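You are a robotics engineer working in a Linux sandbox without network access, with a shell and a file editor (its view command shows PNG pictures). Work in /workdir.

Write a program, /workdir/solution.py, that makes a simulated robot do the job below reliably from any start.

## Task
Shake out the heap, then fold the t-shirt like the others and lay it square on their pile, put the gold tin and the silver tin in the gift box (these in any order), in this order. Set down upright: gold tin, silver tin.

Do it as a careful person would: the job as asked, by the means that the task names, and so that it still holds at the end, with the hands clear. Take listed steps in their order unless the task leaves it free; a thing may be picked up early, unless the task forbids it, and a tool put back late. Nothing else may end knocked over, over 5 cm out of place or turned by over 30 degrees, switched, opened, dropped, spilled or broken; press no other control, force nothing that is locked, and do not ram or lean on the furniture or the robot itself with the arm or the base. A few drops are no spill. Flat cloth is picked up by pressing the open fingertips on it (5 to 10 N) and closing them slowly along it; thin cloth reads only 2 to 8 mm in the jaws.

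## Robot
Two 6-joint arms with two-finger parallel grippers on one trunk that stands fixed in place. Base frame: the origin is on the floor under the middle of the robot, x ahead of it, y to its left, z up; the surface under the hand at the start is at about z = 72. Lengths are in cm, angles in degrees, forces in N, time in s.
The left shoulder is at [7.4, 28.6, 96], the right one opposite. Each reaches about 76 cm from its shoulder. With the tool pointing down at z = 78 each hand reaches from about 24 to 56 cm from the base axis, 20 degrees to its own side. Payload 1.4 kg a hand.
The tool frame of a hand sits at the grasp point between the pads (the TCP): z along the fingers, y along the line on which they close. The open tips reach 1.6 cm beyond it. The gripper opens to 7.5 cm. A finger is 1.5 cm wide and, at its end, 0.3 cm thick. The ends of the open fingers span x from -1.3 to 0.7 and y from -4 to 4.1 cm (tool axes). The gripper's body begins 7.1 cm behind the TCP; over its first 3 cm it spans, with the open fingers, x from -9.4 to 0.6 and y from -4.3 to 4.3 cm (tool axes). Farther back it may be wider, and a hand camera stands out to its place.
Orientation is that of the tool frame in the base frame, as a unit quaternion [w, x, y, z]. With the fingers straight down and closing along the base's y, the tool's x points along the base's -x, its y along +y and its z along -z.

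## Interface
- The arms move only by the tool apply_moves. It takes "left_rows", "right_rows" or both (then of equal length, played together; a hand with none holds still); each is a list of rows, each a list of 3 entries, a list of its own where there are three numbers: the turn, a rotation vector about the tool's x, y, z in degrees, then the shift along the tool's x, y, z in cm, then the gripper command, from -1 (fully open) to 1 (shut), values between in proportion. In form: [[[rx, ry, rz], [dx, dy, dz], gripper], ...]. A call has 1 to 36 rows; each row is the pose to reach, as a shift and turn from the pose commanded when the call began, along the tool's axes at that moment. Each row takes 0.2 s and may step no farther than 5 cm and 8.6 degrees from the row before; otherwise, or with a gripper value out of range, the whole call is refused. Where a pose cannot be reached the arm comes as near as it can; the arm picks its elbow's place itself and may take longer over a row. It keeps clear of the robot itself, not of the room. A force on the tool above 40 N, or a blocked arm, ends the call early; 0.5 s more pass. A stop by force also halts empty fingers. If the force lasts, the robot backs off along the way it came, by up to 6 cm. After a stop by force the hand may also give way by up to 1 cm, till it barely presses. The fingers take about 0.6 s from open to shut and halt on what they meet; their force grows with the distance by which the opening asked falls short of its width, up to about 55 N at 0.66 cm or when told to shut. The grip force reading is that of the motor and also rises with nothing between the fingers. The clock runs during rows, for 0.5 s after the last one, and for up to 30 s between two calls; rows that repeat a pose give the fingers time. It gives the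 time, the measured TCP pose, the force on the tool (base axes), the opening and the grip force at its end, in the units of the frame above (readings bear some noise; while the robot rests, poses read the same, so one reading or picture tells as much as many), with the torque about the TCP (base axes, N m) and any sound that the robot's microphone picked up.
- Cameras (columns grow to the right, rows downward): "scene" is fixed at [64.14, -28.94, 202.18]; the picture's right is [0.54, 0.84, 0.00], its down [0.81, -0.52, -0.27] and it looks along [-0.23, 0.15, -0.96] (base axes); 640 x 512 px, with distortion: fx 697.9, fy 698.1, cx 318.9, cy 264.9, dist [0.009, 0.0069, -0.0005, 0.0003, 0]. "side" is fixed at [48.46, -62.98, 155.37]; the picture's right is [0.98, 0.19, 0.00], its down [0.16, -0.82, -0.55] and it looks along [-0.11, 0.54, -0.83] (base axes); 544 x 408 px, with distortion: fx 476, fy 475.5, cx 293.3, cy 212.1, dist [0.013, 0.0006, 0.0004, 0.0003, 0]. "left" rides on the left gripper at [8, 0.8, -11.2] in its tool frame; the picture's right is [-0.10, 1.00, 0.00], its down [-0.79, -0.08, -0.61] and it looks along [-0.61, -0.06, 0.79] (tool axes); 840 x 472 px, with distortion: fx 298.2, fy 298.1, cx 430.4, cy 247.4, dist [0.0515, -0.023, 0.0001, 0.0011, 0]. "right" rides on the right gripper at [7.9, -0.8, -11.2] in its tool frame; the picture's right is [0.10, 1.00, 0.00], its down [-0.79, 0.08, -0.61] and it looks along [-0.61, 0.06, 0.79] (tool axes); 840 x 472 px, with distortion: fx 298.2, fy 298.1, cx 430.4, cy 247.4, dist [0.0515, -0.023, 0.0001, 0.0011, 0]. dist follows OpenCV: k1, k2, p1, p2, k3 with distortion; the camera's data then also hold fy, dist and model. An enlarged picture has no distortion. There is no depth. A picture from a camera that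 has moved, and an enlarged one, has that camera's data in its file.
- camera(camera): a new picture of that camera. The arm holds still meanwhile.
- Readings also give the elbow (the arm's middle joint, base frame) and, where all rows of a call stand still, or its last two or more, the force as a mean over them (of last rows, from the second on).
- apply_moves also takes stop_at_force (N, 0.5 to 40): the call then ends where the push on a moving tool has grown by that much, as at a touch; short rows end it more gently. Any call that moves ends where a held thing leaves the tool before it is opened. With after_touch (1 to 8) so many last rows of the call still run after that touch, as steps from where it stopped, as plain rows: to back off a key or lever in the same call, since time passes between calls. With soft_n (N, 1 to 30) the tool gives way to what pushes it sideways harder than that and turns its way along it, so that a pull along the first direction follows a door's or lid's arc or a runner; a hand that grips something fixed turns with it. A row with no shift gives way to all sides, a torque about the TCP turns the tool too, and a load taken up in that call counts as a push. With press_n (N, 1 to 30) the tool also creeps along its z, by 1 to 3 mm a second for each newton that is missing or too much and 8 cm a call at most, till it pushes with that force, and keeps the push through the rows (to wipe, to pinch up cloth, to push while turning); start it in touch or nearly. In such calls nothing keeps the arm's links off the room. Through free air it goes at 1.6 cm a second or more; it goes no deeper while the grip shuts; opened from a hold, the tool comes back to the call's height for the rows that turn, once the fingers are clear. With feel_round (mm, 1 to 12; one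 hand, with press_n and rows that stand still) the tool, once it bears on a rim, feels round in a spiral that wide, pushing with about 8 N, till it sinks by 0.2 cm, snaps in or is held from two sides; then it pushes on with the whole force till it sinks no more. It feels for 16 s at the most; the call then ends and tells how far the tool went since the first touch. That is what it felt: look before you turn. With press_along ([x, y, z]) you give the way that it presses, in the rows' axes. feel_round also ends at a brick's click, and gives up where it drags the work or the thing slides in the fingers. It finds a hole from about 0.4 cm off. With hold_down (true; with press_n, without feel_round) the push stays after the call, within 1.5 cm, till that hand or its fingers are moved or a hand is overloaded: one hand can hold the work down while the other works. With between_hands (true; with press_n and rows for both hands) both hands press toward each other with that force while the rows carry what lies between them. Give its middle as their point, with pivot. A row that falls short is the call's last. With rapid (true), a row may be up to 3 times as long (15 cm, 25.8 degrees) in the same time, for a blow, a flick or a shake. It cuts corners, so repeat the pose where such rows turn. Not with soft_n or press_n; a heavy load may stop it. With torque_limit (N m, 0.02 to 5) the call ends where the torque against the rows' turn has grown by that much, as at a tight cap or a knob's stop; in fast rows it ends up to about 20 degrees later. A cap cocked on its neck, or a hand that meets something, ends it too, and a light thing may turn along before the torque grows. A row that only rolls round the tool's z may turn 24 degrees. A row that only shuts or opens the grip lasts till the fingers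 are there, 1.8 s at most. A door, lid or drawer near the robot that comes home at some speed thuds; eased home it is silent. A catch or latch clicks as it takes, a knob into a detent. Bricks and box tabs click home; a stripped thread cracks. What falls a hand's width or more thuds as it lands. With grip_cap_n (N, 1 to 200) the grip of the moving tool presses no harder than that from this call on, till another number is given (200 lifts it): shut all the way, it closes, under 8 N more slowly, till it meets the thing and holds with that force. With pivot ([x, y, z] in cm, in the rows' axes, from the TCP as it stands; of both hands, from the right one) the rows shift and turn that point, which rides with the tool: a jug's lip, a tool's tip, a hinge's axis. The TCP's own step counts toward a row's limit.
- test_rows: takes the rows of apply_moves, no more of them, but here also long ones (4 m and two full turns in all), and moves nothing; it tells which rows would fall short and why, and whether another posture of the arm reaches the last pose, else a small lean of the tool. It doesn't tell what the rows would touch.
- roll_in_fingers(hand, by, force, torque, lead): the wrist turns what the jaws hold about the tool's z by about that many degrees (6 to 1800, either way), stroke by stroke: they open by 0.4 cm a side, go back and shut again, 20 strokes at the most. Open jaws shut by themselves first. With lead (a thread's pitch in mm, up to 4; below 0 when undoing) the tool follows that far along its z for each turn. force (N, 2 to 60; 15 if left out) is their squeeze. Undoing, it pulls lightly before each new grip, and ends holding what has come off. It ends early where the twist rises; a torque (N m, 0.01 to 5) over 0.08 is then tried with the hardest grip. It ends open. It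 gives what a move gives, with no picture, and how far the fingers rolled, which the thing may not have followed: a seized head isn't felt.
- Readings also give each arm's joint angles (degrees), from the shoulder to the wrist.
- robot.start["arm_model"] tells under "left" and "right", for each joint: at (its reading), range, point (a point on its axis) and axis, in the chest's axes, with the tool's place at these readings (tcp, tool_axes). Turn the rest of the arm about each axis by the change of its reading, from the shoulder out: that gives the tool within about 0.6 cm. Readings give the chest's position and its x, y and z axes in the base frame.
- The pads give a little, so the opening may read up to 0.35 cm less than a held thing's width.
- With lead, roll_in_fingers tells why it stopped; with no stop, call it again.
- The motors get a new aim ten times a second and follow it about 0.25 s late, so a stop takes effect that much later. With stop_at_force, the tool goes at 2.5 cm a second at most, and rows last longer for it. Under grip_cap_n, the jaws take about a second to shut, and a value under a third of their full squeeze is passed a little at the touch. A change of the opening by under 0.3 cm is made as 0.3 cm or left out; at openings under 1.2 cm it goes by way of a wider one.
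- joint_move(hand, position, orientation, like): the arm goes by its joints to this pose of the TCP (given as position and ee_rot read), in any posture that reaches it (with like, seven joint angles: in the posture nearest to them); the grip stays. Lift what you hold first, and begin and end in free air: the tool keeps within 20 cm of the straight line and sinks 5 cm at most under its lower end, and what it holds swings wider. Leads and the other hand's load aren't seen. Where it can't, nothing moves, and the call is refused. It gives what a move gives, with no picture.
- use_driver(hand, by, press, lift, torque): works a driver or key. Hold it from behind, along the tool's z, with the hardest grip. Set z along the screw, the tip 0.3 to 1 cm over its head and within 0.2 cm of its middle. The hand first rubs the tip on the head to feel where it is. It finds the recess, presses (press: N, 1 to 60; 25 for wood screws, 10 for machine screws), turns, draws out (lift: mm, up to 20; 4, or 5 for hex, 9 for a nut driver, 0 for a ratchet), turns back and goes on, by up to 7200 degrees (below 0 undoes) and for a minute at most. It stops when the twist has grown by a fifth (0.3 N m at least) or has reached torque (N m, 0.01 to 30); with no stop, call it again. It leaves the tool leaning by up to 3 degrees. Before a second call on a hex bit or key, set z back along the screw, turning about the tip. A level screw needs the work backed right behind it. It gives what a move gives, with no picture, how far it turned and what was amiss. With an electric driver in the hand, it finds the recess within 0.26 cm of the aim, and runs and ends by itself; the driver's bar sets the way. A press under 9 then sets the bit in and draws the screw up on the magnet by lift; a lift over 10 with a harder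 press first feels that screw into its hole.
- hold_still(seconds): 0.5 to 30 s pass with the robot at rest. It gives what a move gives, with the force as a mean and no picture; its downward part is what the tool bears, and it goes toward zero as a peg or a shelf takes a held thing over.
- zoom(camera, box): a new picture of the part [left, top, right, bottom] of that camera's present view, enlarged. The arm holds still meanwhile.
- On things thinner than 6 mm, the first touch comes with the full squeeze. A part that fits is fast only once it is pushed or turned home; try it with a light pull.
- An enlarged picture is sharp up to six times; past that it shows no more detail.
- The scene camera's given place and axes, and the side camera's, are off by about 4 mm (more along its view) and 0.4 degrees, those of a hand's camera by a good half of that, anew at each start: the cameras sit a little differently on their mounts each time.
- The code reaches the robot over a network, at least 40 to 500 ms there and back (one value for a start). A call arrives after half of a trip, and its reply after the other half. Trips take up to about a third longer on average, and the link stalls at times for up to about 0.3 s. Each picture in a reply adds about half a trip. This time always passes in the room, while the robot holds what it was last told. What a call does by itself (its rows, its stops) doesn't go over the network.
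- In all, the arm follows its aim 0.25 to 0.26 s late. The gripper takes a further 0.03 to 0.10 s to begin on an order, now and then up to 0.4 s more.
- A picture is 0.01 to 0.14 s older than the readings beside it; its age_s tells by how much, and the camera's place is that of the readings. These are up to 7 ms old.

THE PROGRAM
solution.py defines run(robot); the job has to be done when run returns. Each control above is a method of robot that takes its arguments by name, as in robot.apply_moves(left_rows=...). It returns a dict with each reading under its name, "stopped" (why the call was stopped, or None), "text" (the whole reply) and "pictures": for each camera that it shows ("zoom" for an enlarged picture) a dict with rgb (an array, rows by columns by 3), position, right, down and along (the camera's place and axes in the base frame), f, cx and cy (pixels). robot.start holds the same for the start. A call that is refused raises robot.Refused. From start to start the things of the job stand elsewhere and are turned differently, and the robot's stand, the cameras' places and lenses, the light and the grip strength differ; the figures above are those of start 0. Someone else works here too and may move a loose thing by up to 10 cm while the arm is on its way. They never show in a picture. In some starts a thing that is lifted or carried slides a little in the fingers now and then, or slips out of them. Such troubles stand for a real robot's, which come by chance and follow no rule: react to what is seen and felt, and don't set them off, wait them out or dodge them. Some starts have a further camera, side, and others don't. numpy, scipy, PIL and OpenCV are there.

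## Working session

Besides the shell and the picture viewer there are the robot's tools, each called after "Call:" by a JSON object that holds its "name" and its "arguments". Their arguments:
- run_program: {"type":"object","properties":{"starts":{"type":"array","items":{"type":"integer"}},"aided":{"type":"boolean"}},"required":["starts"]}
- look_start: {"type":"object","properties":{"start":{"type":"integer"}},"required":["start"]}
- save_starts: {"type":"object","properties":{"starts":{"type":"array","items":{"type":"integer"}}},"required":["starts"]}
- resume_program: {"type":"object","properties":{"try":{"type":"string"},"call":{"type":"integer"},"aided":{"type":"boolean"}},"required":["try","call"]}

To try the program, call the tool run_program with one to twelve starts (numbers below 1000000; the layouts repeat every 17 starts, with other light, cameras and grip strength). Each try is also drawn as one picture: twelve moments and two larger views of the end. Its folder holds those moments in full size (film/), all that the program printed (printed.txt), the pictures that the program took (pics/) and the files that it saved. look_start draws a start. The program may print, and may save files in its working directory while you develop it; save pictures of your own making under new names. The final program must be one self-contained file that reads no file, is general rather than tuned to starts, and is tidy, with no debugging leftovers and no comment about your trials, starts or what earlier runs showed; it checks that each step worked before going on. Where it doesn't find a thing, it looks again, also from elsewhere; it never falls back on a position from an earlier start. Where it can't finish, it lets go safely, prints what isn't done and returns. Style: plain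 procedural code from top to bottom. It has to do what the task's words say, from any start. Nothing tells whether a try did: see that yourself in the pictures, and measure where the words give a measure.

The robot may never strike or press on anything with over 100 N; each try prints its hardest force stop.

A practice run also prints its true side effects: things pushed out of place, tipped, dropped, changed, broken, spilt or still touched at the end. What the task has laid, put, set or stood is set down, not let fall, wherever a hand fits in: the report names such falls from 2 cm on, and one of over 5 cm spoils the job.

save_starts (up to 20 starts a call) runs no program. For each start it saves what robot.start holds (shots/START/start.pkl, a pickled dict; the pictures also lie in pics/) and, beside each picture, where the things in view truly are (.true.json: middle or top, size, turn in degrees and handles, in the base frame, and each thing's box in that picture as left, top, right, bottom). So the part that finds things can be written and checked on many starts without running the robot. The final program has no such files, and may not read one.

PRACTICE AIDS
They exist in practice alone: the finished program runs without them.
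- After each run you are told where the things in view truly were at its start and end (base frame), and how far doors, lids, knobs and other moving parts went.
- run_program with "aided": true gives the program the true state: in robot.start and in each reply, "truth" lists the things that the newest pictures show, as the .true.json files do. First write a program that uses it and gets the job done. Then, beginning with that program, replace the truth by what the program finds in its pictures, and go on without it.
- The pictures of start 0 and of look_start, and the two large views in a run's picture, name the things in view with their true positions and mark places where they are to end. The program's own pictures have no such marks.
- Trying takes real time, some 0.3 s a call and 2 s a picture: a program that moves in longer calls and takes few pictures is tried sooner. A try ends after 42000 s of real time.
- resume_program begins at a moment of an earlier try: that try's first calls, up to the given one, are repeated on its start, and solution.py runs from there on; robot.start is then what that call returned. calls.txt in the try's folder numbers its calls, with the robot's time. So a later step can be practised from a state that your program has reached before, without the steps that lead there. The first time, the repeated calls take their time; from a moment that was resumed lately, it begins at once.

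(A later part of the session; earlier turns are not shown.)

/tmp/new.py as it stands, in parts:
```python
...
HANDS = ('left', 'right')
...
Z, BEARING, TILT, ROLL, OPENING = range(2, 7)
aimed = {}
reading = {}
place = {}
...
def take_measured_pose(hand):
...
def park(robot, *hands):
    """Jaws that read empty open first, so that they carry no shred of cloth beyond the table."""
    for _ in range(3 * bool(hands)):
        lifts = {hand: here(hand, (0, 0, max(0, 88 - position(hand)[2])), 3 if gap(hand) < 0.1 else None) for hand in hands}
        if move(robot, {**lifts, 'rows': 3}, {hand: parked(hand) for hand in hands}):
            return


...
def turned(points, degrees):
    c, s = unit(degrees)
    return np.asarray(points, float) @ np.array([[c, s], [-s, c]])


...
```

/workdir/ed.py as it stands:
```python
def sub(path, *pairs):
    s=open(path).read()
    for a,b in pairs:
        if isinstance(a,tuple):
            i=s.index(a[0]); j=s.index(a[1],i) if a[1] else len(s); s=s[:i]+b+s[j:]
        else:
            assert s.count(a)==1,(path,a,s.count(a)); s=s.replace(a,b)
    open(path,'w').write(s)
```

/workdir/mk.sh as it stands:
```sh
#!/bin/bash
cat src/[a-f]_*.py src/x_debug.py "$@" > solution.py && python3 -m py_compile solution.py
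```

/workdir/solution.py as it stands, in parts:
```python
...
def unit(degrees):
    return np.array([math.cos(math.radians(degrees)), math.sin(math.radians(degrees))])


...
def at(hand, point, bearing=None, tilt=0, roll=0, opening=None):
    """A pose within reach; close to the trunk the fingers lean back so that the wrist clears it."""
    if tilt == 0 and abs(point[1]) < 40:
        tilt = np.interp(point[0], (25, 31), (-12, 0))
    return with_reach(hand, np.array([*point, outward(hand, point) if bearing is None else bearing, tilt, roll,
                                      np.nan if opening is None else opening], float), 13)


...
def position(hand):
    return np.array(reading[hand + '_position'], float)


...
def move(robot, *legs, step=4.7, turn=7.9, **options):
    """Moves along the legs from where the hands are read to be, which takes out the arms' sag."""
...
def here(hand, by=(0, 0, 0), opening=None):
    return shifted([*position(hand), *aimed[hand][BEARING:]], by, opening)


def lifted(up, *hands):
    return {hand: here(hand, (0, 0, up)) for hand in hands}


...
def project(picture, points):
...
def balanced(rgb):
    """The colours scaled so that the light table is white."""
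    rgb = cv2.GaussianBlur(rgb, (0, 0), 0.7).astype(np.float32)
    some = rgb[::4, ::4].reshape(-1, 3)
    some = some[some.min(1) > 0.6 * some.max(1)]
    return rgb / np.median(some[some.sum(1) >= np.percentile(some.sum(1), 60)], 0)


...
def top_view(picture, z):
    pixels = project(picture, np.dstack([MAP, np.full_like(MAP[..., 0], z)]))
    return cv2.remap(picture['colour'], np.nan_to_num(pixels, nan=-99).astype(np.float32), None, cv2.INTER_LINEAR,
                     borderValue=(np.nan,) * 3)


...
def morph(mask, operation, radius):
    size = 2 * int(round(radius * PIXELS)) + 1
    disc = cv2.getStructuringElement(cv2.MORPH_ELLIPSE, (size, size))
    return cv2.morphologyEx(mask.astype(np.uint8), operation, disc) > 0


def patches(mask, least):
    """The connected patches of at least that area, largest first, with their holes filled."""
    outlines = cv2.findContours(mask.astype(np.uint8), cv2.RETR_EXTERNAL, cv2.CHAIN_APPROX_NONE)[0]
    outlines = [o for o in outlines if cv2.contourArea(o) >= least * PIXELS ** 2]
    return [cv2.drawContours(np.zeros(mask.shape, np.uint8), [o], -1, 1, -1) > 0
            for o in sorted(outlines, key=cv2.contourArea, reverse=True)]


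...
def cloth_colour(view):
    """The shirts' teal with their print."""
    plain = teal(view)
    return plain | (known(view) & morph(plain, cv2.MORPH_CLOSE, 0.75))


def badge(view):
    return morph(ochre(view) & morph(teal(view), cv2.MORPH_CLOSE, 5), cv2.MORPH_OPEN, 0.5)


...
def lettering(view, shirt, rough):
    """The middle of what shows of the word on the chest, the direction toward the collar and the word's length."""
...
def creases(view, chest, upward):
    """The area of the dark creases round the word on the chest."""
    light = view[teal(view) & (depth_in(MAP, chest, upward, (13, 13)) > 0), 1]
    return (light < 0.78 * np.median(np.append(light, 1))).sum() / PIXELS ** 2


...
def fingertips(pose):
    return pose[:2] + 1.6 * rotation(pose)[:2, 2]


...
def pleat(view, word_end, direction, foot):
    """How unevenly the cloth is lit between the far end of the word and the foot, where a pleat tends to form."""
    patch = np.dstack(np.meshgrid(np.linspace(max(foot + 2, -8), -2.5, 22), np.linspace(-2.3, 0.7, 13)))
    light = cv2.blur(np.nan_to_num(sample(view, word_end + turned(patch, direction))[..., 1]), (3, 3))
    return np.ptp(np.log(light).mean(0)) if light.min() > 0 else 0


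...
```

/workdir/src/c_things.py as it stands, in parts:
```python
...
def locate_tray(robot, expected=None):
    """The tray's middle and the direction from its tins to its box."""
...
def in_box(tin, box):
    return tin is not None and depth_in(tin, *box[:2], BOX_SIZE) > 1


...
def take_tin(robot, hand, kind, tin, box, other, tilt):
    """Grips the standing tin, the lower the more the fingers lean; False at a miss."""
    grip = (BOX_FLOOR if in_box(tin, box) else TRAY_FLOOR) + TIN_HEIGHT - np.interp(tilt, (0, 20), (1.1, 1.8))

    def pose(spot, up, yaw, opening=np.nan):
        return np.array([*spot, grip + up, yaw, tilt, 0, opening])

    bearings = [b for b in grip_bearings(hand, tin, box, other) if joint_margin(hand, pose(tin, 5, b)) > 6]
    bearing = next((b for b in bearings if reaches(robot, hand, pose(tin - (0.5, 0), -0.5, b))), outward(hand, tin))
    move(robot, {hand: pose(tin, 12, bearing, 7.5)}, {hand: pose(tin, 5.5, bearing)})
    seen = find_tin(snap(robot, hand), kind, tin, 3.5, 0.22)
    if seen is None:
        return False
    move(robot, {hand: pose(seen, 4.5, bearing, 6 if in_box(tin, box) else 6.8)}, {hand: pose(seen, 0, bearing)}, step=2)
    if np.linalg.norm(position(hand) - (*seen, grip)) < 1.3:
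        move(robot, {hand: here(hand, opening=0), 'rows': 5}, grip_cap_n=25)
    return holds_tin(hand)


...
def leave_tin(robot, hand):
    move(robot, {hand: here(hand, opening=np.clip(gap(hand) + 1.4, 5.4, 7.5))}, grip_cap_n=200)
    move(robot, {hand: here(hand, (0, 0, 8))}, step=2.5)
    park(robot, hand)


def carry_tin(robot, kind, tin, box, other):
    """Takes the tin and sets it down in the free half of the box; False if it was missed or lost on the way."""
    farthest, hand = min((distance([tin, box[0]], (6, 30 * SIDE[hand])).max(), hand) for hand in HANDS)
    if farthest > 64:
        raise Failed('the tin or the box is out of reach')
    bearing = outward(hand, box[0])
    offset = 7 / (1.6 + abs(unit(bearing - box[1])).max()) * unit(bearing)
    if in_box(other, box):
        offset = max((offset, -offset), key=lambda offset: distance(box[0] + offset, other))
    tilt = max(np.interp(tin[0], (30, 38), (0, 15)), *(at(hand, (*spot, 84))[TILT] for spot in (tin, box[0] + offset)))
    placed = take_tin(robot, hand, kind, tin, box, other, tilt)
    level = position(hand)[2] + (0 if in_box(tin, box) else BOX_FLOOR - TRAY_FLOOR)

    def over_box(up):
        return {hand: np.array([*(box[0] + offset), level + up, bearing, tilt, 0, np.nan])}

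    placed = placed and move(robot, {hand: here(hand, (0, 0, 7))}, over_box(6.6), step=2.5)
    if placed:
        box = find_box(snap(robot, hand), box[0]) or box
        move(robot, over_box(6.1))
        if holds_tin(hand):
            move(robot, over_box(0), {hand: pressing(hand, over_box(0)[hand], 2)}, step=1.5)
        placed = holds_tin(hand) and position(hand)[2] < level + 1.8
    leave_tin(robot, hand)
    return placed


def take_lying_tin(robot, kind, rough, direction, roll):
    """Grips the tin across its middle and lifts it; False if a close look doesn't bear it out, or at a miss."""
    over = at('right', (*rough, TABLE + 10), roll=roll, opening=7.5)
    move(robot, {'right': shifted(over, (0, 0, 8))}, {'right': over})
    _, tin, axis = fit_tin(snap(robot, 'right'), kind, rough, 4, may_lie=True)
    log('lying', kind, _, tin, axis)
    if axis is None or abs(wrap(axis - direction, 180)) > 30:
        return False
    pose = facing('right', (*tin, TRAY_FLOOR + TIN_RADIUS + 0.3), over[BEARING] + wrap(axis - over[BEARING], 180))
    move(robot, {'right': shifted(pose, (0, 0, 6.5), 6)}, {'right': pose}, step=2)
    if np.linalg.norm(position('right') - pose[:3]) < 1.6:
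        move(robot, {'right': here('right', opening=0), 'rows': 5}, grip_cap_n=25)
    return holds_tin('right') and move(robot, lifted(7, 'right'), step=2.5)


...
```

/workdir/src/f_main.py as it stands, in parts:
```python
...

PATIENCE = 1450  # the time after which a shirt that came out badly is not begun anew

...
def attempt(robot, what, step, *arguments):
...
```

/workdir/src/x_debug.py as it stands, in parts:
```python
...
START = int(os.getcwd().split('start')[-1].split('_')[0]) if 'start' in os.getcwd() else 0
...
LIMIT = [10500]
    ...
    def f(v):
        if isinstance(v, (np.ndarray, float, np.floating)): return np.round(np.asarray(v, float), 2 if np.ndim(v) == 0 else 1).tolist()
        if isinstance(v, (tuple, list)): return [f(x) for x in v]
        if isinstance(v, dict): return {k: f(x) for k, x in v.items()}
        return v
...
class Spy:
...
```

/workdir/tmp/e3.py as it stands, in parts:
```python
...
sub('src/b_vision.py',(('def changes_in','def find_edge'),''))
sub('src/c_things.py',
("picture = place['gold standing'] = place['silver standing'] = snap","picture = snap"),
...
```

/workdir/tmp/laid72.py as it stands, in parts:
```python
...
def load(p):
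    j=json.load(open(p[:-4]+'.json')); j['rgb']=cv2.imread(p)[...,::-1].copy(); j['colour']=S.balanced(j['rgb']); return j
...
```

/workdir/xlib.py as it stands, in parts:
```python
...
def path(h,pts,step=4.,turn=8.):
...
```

View /workdir/tmp/l72.png

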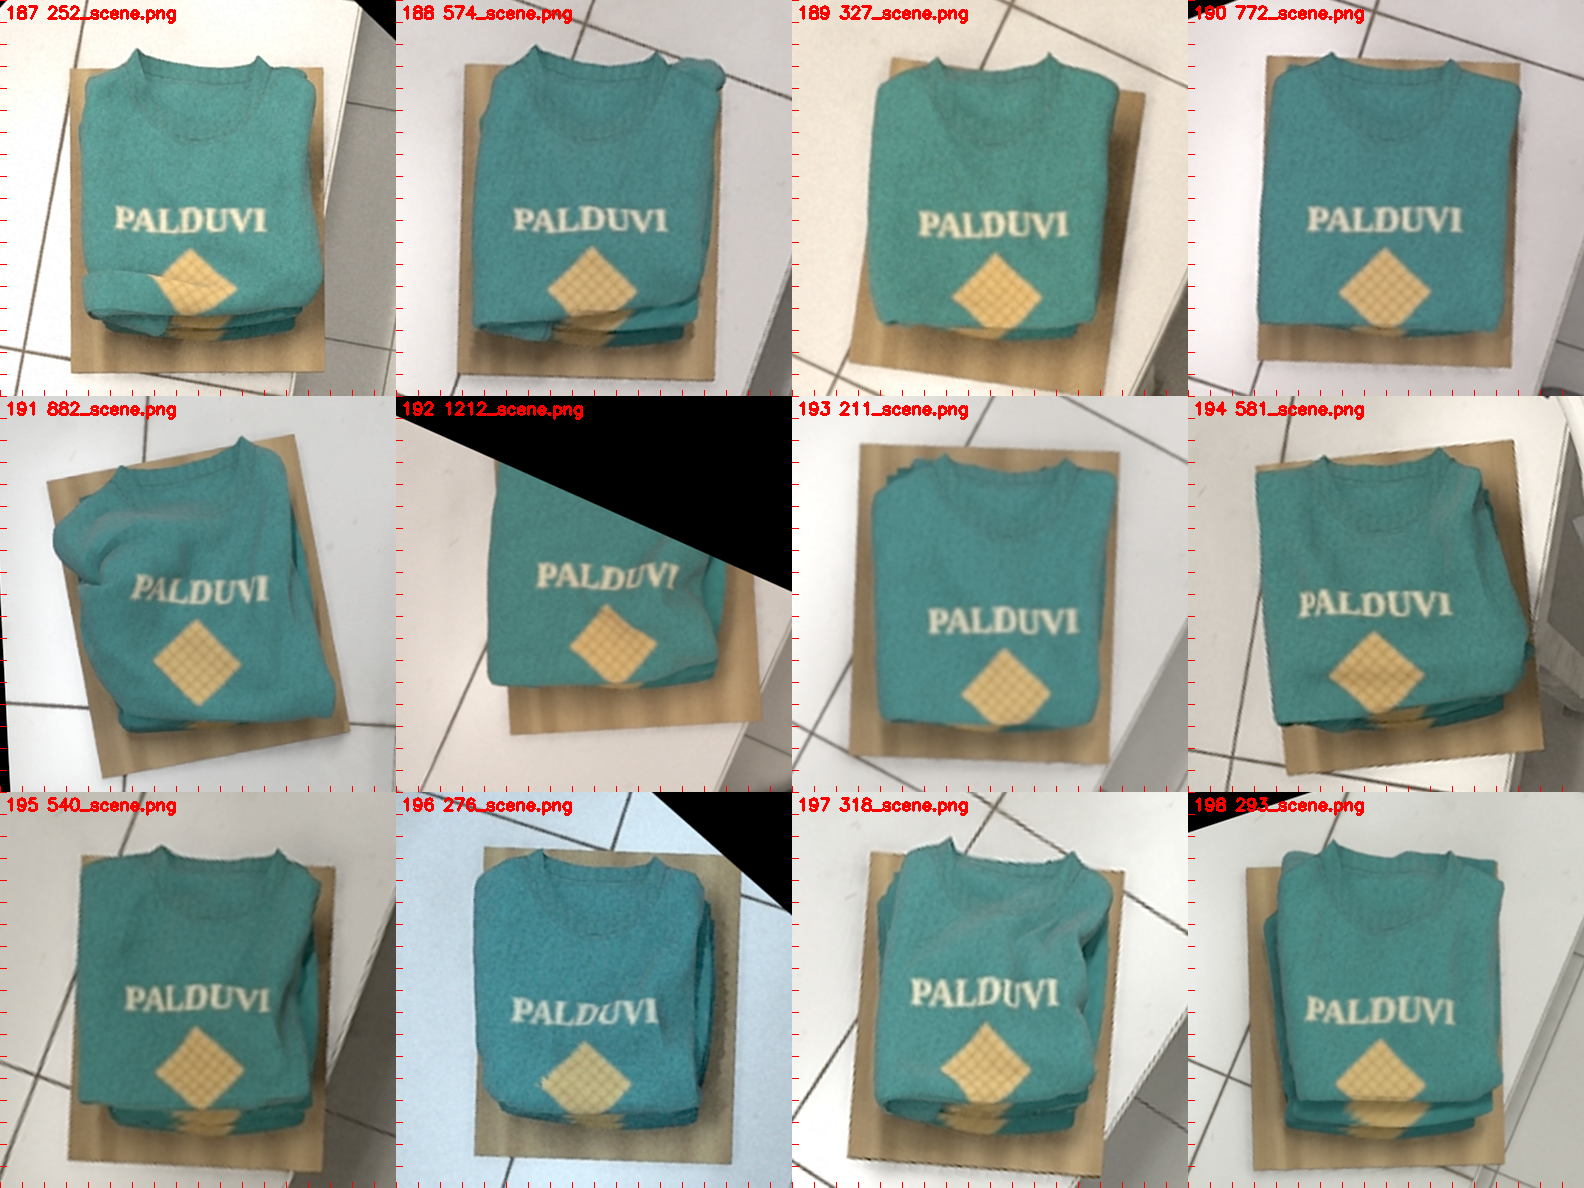

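View /workdir/tmp/c72.png

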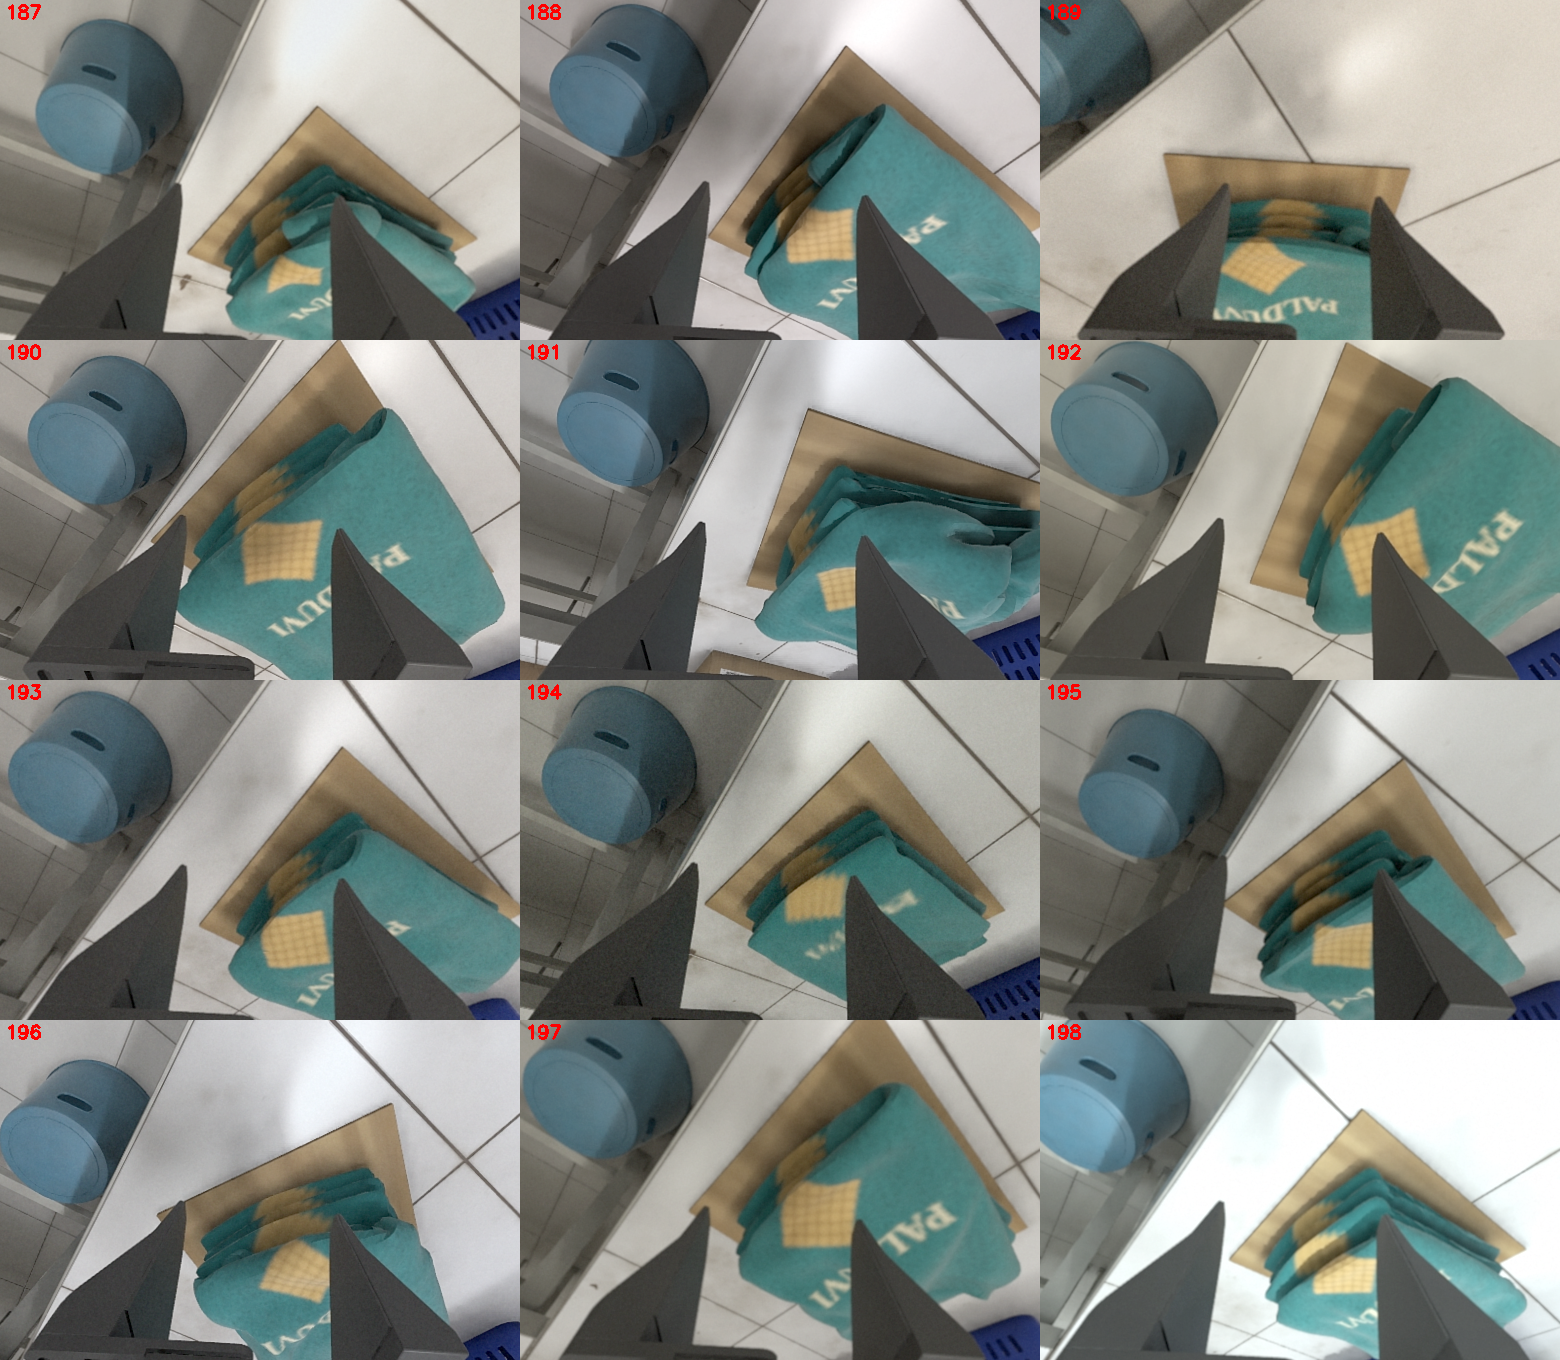

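```bash
cd /workdir && cat > tmp/seq.py <<'E'
import sys,glob,os,json,cv2,numpy as np
sys.path.insert(0,'/workdir')
import solution as S
for s in sys.argv[1:]:
    ps=sorted(glob.glob(f'runs/072_start{s}/pics/*_scene.png'),key=lambda p:int(os.path.basename(p).split('_')[0]))
    tiles=[]
    a,b=np.meshgrid(np.arange(80,18,-.45),np.arange(25,-55,-.45),indexing='ij')
    for p in ps[2:-5]:
        pic=json.load(open(p[:-4]+'.json'))
        px=S.project(pic,np.dstack([a,b,np.full(a.shape,73.)])).astype(np.float32)
        im=cv2.remap(cv2.imread(p),px,None,cv2.INTER_LINEAR); im=np.uint8(255*(im/255.)**0.7)
        cv2.putText(im,os.path.basename(p).split('_')[0],(3,14),0,.5,(0,0,255),1); tiles.append(im)
    while len(tiles)%10: tiles.append(tiles[0]*0)
    cv2.imwrite(f'tmp/s{s}.png',np.vstack([np.hstack(tiles[i:i+10]) for i in range(0,len(tiles),10)]))
E
python3 tmp/seq.py 194 192 191 190
```

```text
(no output)
```

View /workdir/tmp/s194.png

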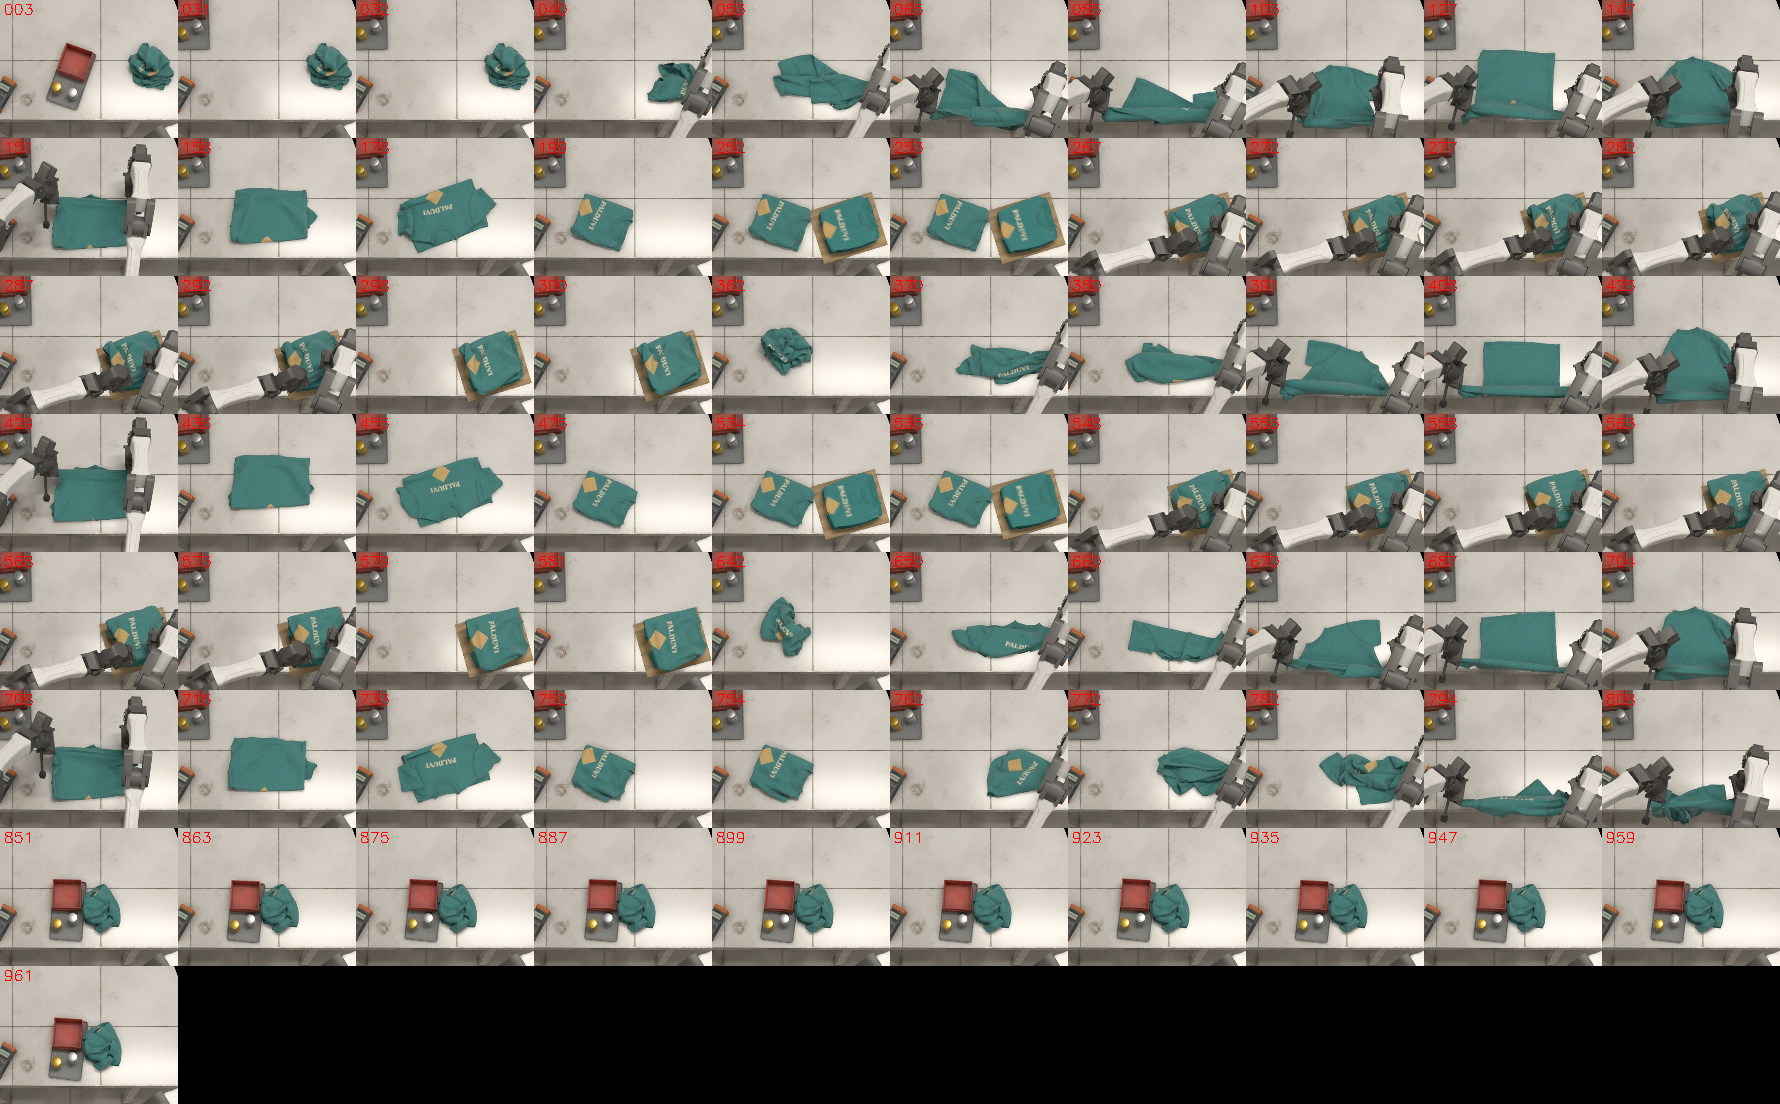

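View /workdir/tmp/s192.png

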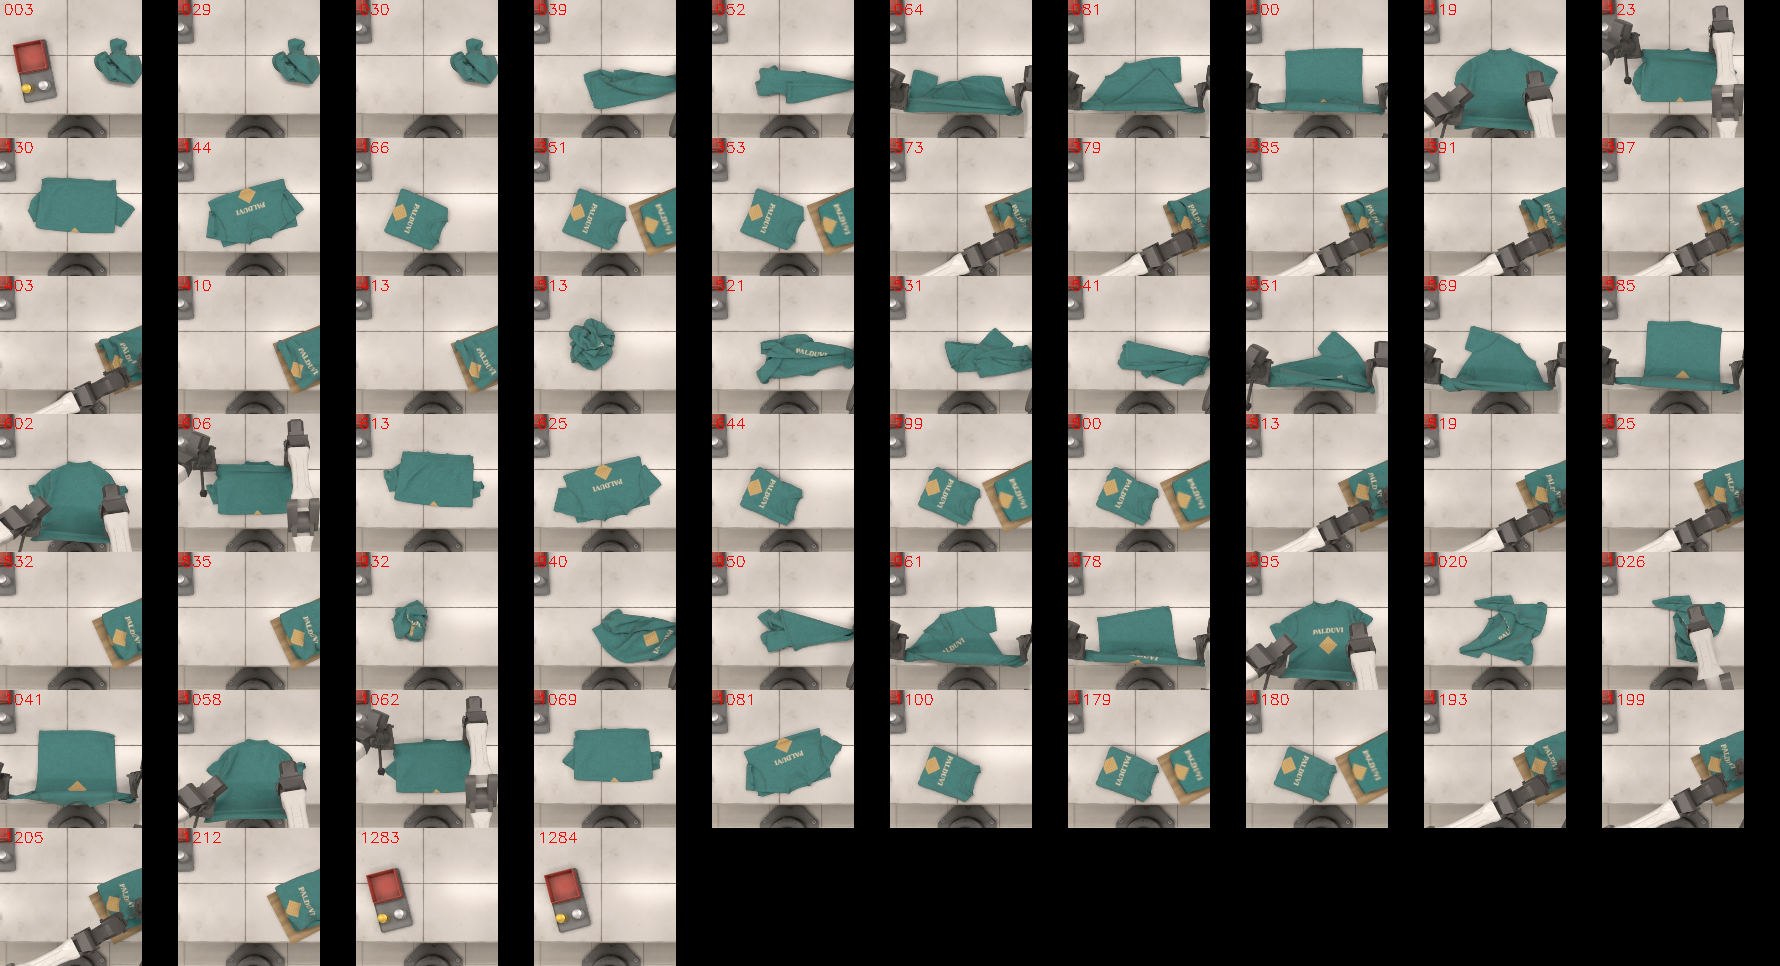

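```bash
cd /workdir && cp -r src old/src_072 && python3 - <<'E'
from ed import sub
sub('src/f_main.py',("PATIENCE = 1450","PATIENCE = 2800"))
sub('src/c_things.py',
("""    move(robot, {hand: pose(seen, 4.5, bearing, 6 if in_box(tin, box) else 6.8)}, {hand: pose(seen, 0, bearing)}, step=2)
    if np.linalg.norm(position(hand) - (*seen, grip)) < 1.3:
        move(robot, {hand: here(hand, opening=0), 'rows': 5}, grip_cap_n=25)
""","""    for spot in (seen, seen - unit(bearing)):
        move(robot, {hand: pose(spot, 4.5, bearing, 6 if in_box(tin, box) else 6.8)}, {hand: pose(spot, 0, bearing)}, step=2)
        if np.linalg.norm(position(hand) - (*spot, grip)) < 1.3:
            move(robot, {hand: here(hand, opening=0), 'rows': 5}, grip_cap_n=25)
            break
"""),
("""{hand: here(hand, (0, 0, 7))}, over_box(6.6), step=2.5)""","""lifted(9.5, hand), over_box(9.2), step=2.5)"""),
("over_box(6.1)","over_box(8.8)"),
("level + 1.8","level + 3.5"),
("at(hand, (*spot, 84))","at(hand, (*spot, 85))"),
('''    """Takes the tin and sets it down in the free half of the box; False if it was missed or lost on the way."""
''','''    """Takes the tin and sets it down in the free half of the box; False if it was missed or lost on the way.

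    It goes so high that it clears the box's wall even if it has slid down to the fingertips.
    """
'''))
E
sed -n 20,100p src/x_debug.py; cat src/t9.py | head -40
python3 - <<'E'
import sys,json,cv2,numpy as np
import solution as S
for s,n in zip(range(187,199),(252,574,327,772,882,1212,211,581,540,276,318,293)):
    p=f'runs/072_start{s}/pics/{n}_scene.png'
    j=json.load(open(p[:-4]+'.json')); j['colour']=S.balanced(cv2.imread(p)[...,::-1].copy())
    v=S.top_view(j,80.3); f=S.patches(S.morph(S.cloth_colour(v)|S.badge(v),cv2.MORPH_CLOSE,.5),60)
    ch,up,l=S.lettering(v,f[0],-75)
    print(s,'pleat %.3f crease %.1f word %.1f'%(S.pleat(v,ch+S.WORD/2*S.unit(up+90),up,-9.5),S.creases(v,ch,up),l))
E
```

```text
    return TRUTH.get('teal promo t-shirt', {})
def which(p):
    if 'own_corners' not in shirt_truth(): return None
    c = np.array(shirt_truth()['own_corners']); d = np.linalg.norm(c[:, :len(p)] - p, axis=1)
    return 'HHSS'[d.argmin()] + '%d:%.0f' % (d.argmin(), d.min())
class Spy:
    def __init__(s, robot):
        s.robot = robot; s.start = robot.start; s.Refused = robot.Refused; s.t0 = time.time(); note_truth(robot.start)
    def __getattr__(s, name):
        def call(**k):
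            import sys
            f = sys._getframe(1); names = []
            while f and f.f_code.co_name not in ('run', '_run'):
                if f.f_code.co_name not in ('play', 'move', 'go', 'snap', 'overview', '<listcomp>', '<dictcomp>'): names.append(f.f_code.co_name)
                f = f.f_back
            if time.time() - s.t0 > LIMIT[0]: raise TimeoutError('time')
            r = getattr(s.robot, name)(**k); NCALL[0] += 1; note_truth(r)
            tag = '%d %s' % (NCALL[0], '<'.join(names[:2]))
            if name == 'apply_moves':
                parts = []
                for h in HANDS:
                    if h + '_rows' in k:
                        w, x, y, z = r[h + '_ee_rot']
                        e = np.degrees((Rotation.from_quat([x, y, z, w]).inv() * Rotation.from_matrix(rotation(aimed[h]))).magnitude())
                        parts.append('%s %s e%s %.0f° F%s w%.2f' % (h[0], ','.join('%.1f' % v for v in aimed[h][:3]) + ',' + ','.join('%.0f' % v for v in aimed[h][3:6]), ','.join('%.1f' % v for v in np.array(r[h + '_position']) - aimed[h][:3]), e, ','.join('%.0f' % v for v in r[h + '_ft_force']), r[h + '_grip_width']))
                log(tag, 't=%.0f/%.0f' % (r['time'], time.time() - s.t0), ' | '.join(parts))
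                extra = [l for l in r['text'].split('\n') if not l.startswith(('time', 'left_', 'right_', 'chest', 'truth')) and 'joints allow' not in l and 'stops so far' not in l]
                if extra or r['stopped']: log('    TEXT', (r['stopped'] or '')[:110], ' | '.join(extra)[:300])
            else:
                t = shirt_truth()
                log(tag, k.get('camera', name), *([np.array(t['own_corners']).round().astype(int).tolist(), 'neck', t.get('neck'), 'open', t.get('lies_open')] if t and k.get('camera') == 'scene' and 'own_corners' in t else []))
            return r
        return call
def dump(name, view, masks=(), points=(), box=(10, 95, -75, 45), lines=()):
    im = np.clip(np.nan_to_num(view) * 215, 0, 255).astype(np.uint8)[:, :, ::-1].copy()
    px = lambda p: (int((p[1] + 110) * PIXELS), int((p[0] + 40) * PIXELS))
    a, b = px((box[0], box[2])), px((box[1], box[3]))
    if box == (10, 95, -75, 45):
        import pickle
        with open('d_%03d_%s.pkl' % (NCALL[0], name), 'wb') as f:
            pickle.dump({'view': np.float16(view[a[1]:b[1], a[0]:b[0]]), 'truth': shirt_truth(), 'place': {k: v for k, v in place.items() if k != 'free'}, 'aimed': aimed, 'reading': {k: v for k, v in reading.items() if k not in ('pictures', 'truth', 'text')}}, f)
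    for m, c in zip(masks, ((0, 255, 255), (255, 0, 255), (0, 128, 255))):
        cv2.drawContours(im, cv2.findContours(m.astype(np.uint8), cv2.RETR_LIST, cv2.CHAIN_APPROX_NONE)[0], -1, c, 1)
    for p in points: cv2.circle(im, px(p), 4, (0, 0, 255), -1)
    for P in lines: cv2.polylines(im, [np.array([px(p) for p in P])], True, (0, 0, 255), 1)
    t = shirt_truth()
    if 'own_corners' in t:
        for i, p in enumerate(t['own_corners']): cv2.circle(im, px(p), 3, (255, 128, 0) if i < 2 else (255, 255, 255), -1)
        if t.get('neck'): cv2.circle(im, px(t['neck']), 3, (0, 255, 0), -1)
    cv2.imwrite('v_%03d_%s.png' % (NCALL[0], name), im[max(a[1], 0):b[1], max(a[0], 0):b[0]][::-1, ::-1])


def resume(robot, run, call):
    import pickle, glob
    robot = Spy(robot); reading.update(robot.start)
    f = max(x for x in glob.glob('/workdir/runs/%s_start%d/d_*.pkl' % (run, START)) if int(x.split('d_')[-1][:3]) <= call)
    d = pickle.load(open(f, 'rb')); place.update(d['place']); aimed.update(d['aimed'])
    reading.update(robot.hold_still(seconds=0.5))
    place['free'] = (MAP_X > max(place['edge'] + 1, 23)) & (MAP_Y < place['middle'] + 28) & (depth_in(MAP, *place['tray'][:2], TRAY_SIZE) < -1)
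    for hand in HANDS:
        take_measured_pose(hand); aimed[hand][OPENING] = 0 if gap(hand) < 1.5 else gap(hand)
    return robot


def zoom(robot, name, centre, z, cams=('scene', 'side'), reach=20):
    for cam in [c for c in cams if c in place['cameras']]:
        p = CAMS.get(cam) or CAMS.setdefault(cam, snap(robot, cam))
        u, v = project(p, np.array([*centre, z])); h = p['f'] * reach / (np.array([*centre, z]) - p['position']).dot(p['along'])
        H, W = p['rgb'].shape[:2]
        if not (10 < u < W - 10 and 10 < v < H - 10): continue
        r = robot.zoom(camera=cam, box=[max(0, int(u - h)), max(0, int(v - h)), min(W, int(u + h)), min(H, int(v + h))])['pictures']['zoom']
        cv2.imwrite('z_%03d_%s_%s.png' % (NCALL[0], name, cam), r['rgb'][:, :, ::-1])
CAMS = {}



_run = run
def run(robot):
    try: _run(Spy(robot))
    except TimeoutError: print('TIME')


def run(robot):
    robot = resume(robot, '067', 214); LIMIT[0] = 1500
    try: lay_on_pile(robot, 1.715, -1.25)
    except (Failed, TimeoutError) as e: print('FAILED', e)
187 pleat 0.109 crease 0.0 word 13.6
188 pleat 0.025 crease 0.0 word 13.8
189 pleat 0.047 crease 0.0 word 13.4
190 pleat 0.023 crease 0.0 word 13.9
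191 pleat 0.129 crease 2.1 word 12.4
192 pleat 0.025 crease 0.2 word 12.8
193 pleat 0.024 crease 0.0 word 13.5
194 pleat 0.160 crease 0.0 word 13.8
195 pleat 0.018 crease 0.0 word 13.0
196 pleat 0.039 crease 0.0 word 13.4
197 pleat 0.022 crease 0.0 word 13.3
198 pleat 0.110 crease 0.0 word 13.5
```

```bash
cd /workdir && grep -H ONPILE runs/069*/printed.txt runs/070*/printed.txt | sed 's/\/printed.txt//' | awk '{print $1, $(NF-1), $NF}'; python3 - <<'E'
import re
s=open('src/c_things.py').read()
c=s[s.index('def carry_tin'):s.index('def take_lying_tin')]
c=c.replace("""    level = position(hand)[2] + (0""","""    slid = 0
    if placed and START % 3 == 1 and kind not in DONE:
        DONE.add(kind); slid = 2.0
        move(robot, {hand: here(hand, opening=5.5)}, {hand: here(hand, (0, 0, slid), 5.5), 'rows': 3}, {hand: here(hand, (0, 0, slid), 0), 'rows': 5})
    if placed and START % 3 == 2 and kind == 'silver' and kind not in DONE:
        DONE.add(kind)
        spot = box[0] + turned((-8.6, 0), box[1]); z = position(hand)[2]
        move(robot, lifted(1.5, hand), {hand: np.array([*(spot - (2, 0)), z + 1.5, *aimed[hand][BEARING:]])}, {hand: np.array([*spot, z + 1.5, *aimed[hand][BEARING:]])}, {hand: np.array([*spot, z - 0.3, *aimed[hand][BEARING:]])}, step=1.2)
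        leave_tin(robot, hand)
        return False
    level = position(hand)[2] - slid + (0""").replace('lifted(9.5,','lifted(9.5 - slid,')
open('src/t10.py','w').write('\n\nDONE = set()\n'+c+'''
def run(robot):
    robot = Spy(robot); LIMIT[0] = 780
    reading.update(robot.start)
    for hand in HANDS: take_measured_pose(hand)
    try:
        place['cameras'] = list(robot.start['pictures'])
        park(robot, *HANDS); place['tray'] = locate_tray(robot)
        for kind in ('gold', 'silver'): attempt(robot, kind, put_tin_in_box, kind)
    except TimeoutError: print('TIME')
''')
E
sed -n 1,19p src/x_debug.py; ./mk.sh src/t10.py
```

```text
import os, time
START = int(os.getcwd().split('start')[-1].split('_')[0]) if 'start' in os.getcwd() else 0
_LOG = open('log.txt', 'w')
NCALL = [0]
LIMIT = [10500]
TRUTH = {}
def log(*a):
    def f(v):
        if isinstance(v, (np.ndarray, float, np.floating)): return np.round(np.asarray(v, float), 2 if np.ndim(v) == 0 else 1).tolist()
        if isinstance(v, (tuple, list)): return [f(x) for x in v]
        if isinstance(v, dict): return {k: f(x) for k, x in v.items()}
        return v
    print(*[f(v) for v in a], file=_LOG, flush=True)
def note_truth(r):
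    for t in r.get('truth', []) if isinstance(r.get('truth'), list) else []:
        if 'centre' in t: TRUTH[t['name'] + (' %d' % round((t['centre'][2] - 73.6) / 2.1) if t['name'].startswith('folded') else '')] = t
def shirt_truth():
```

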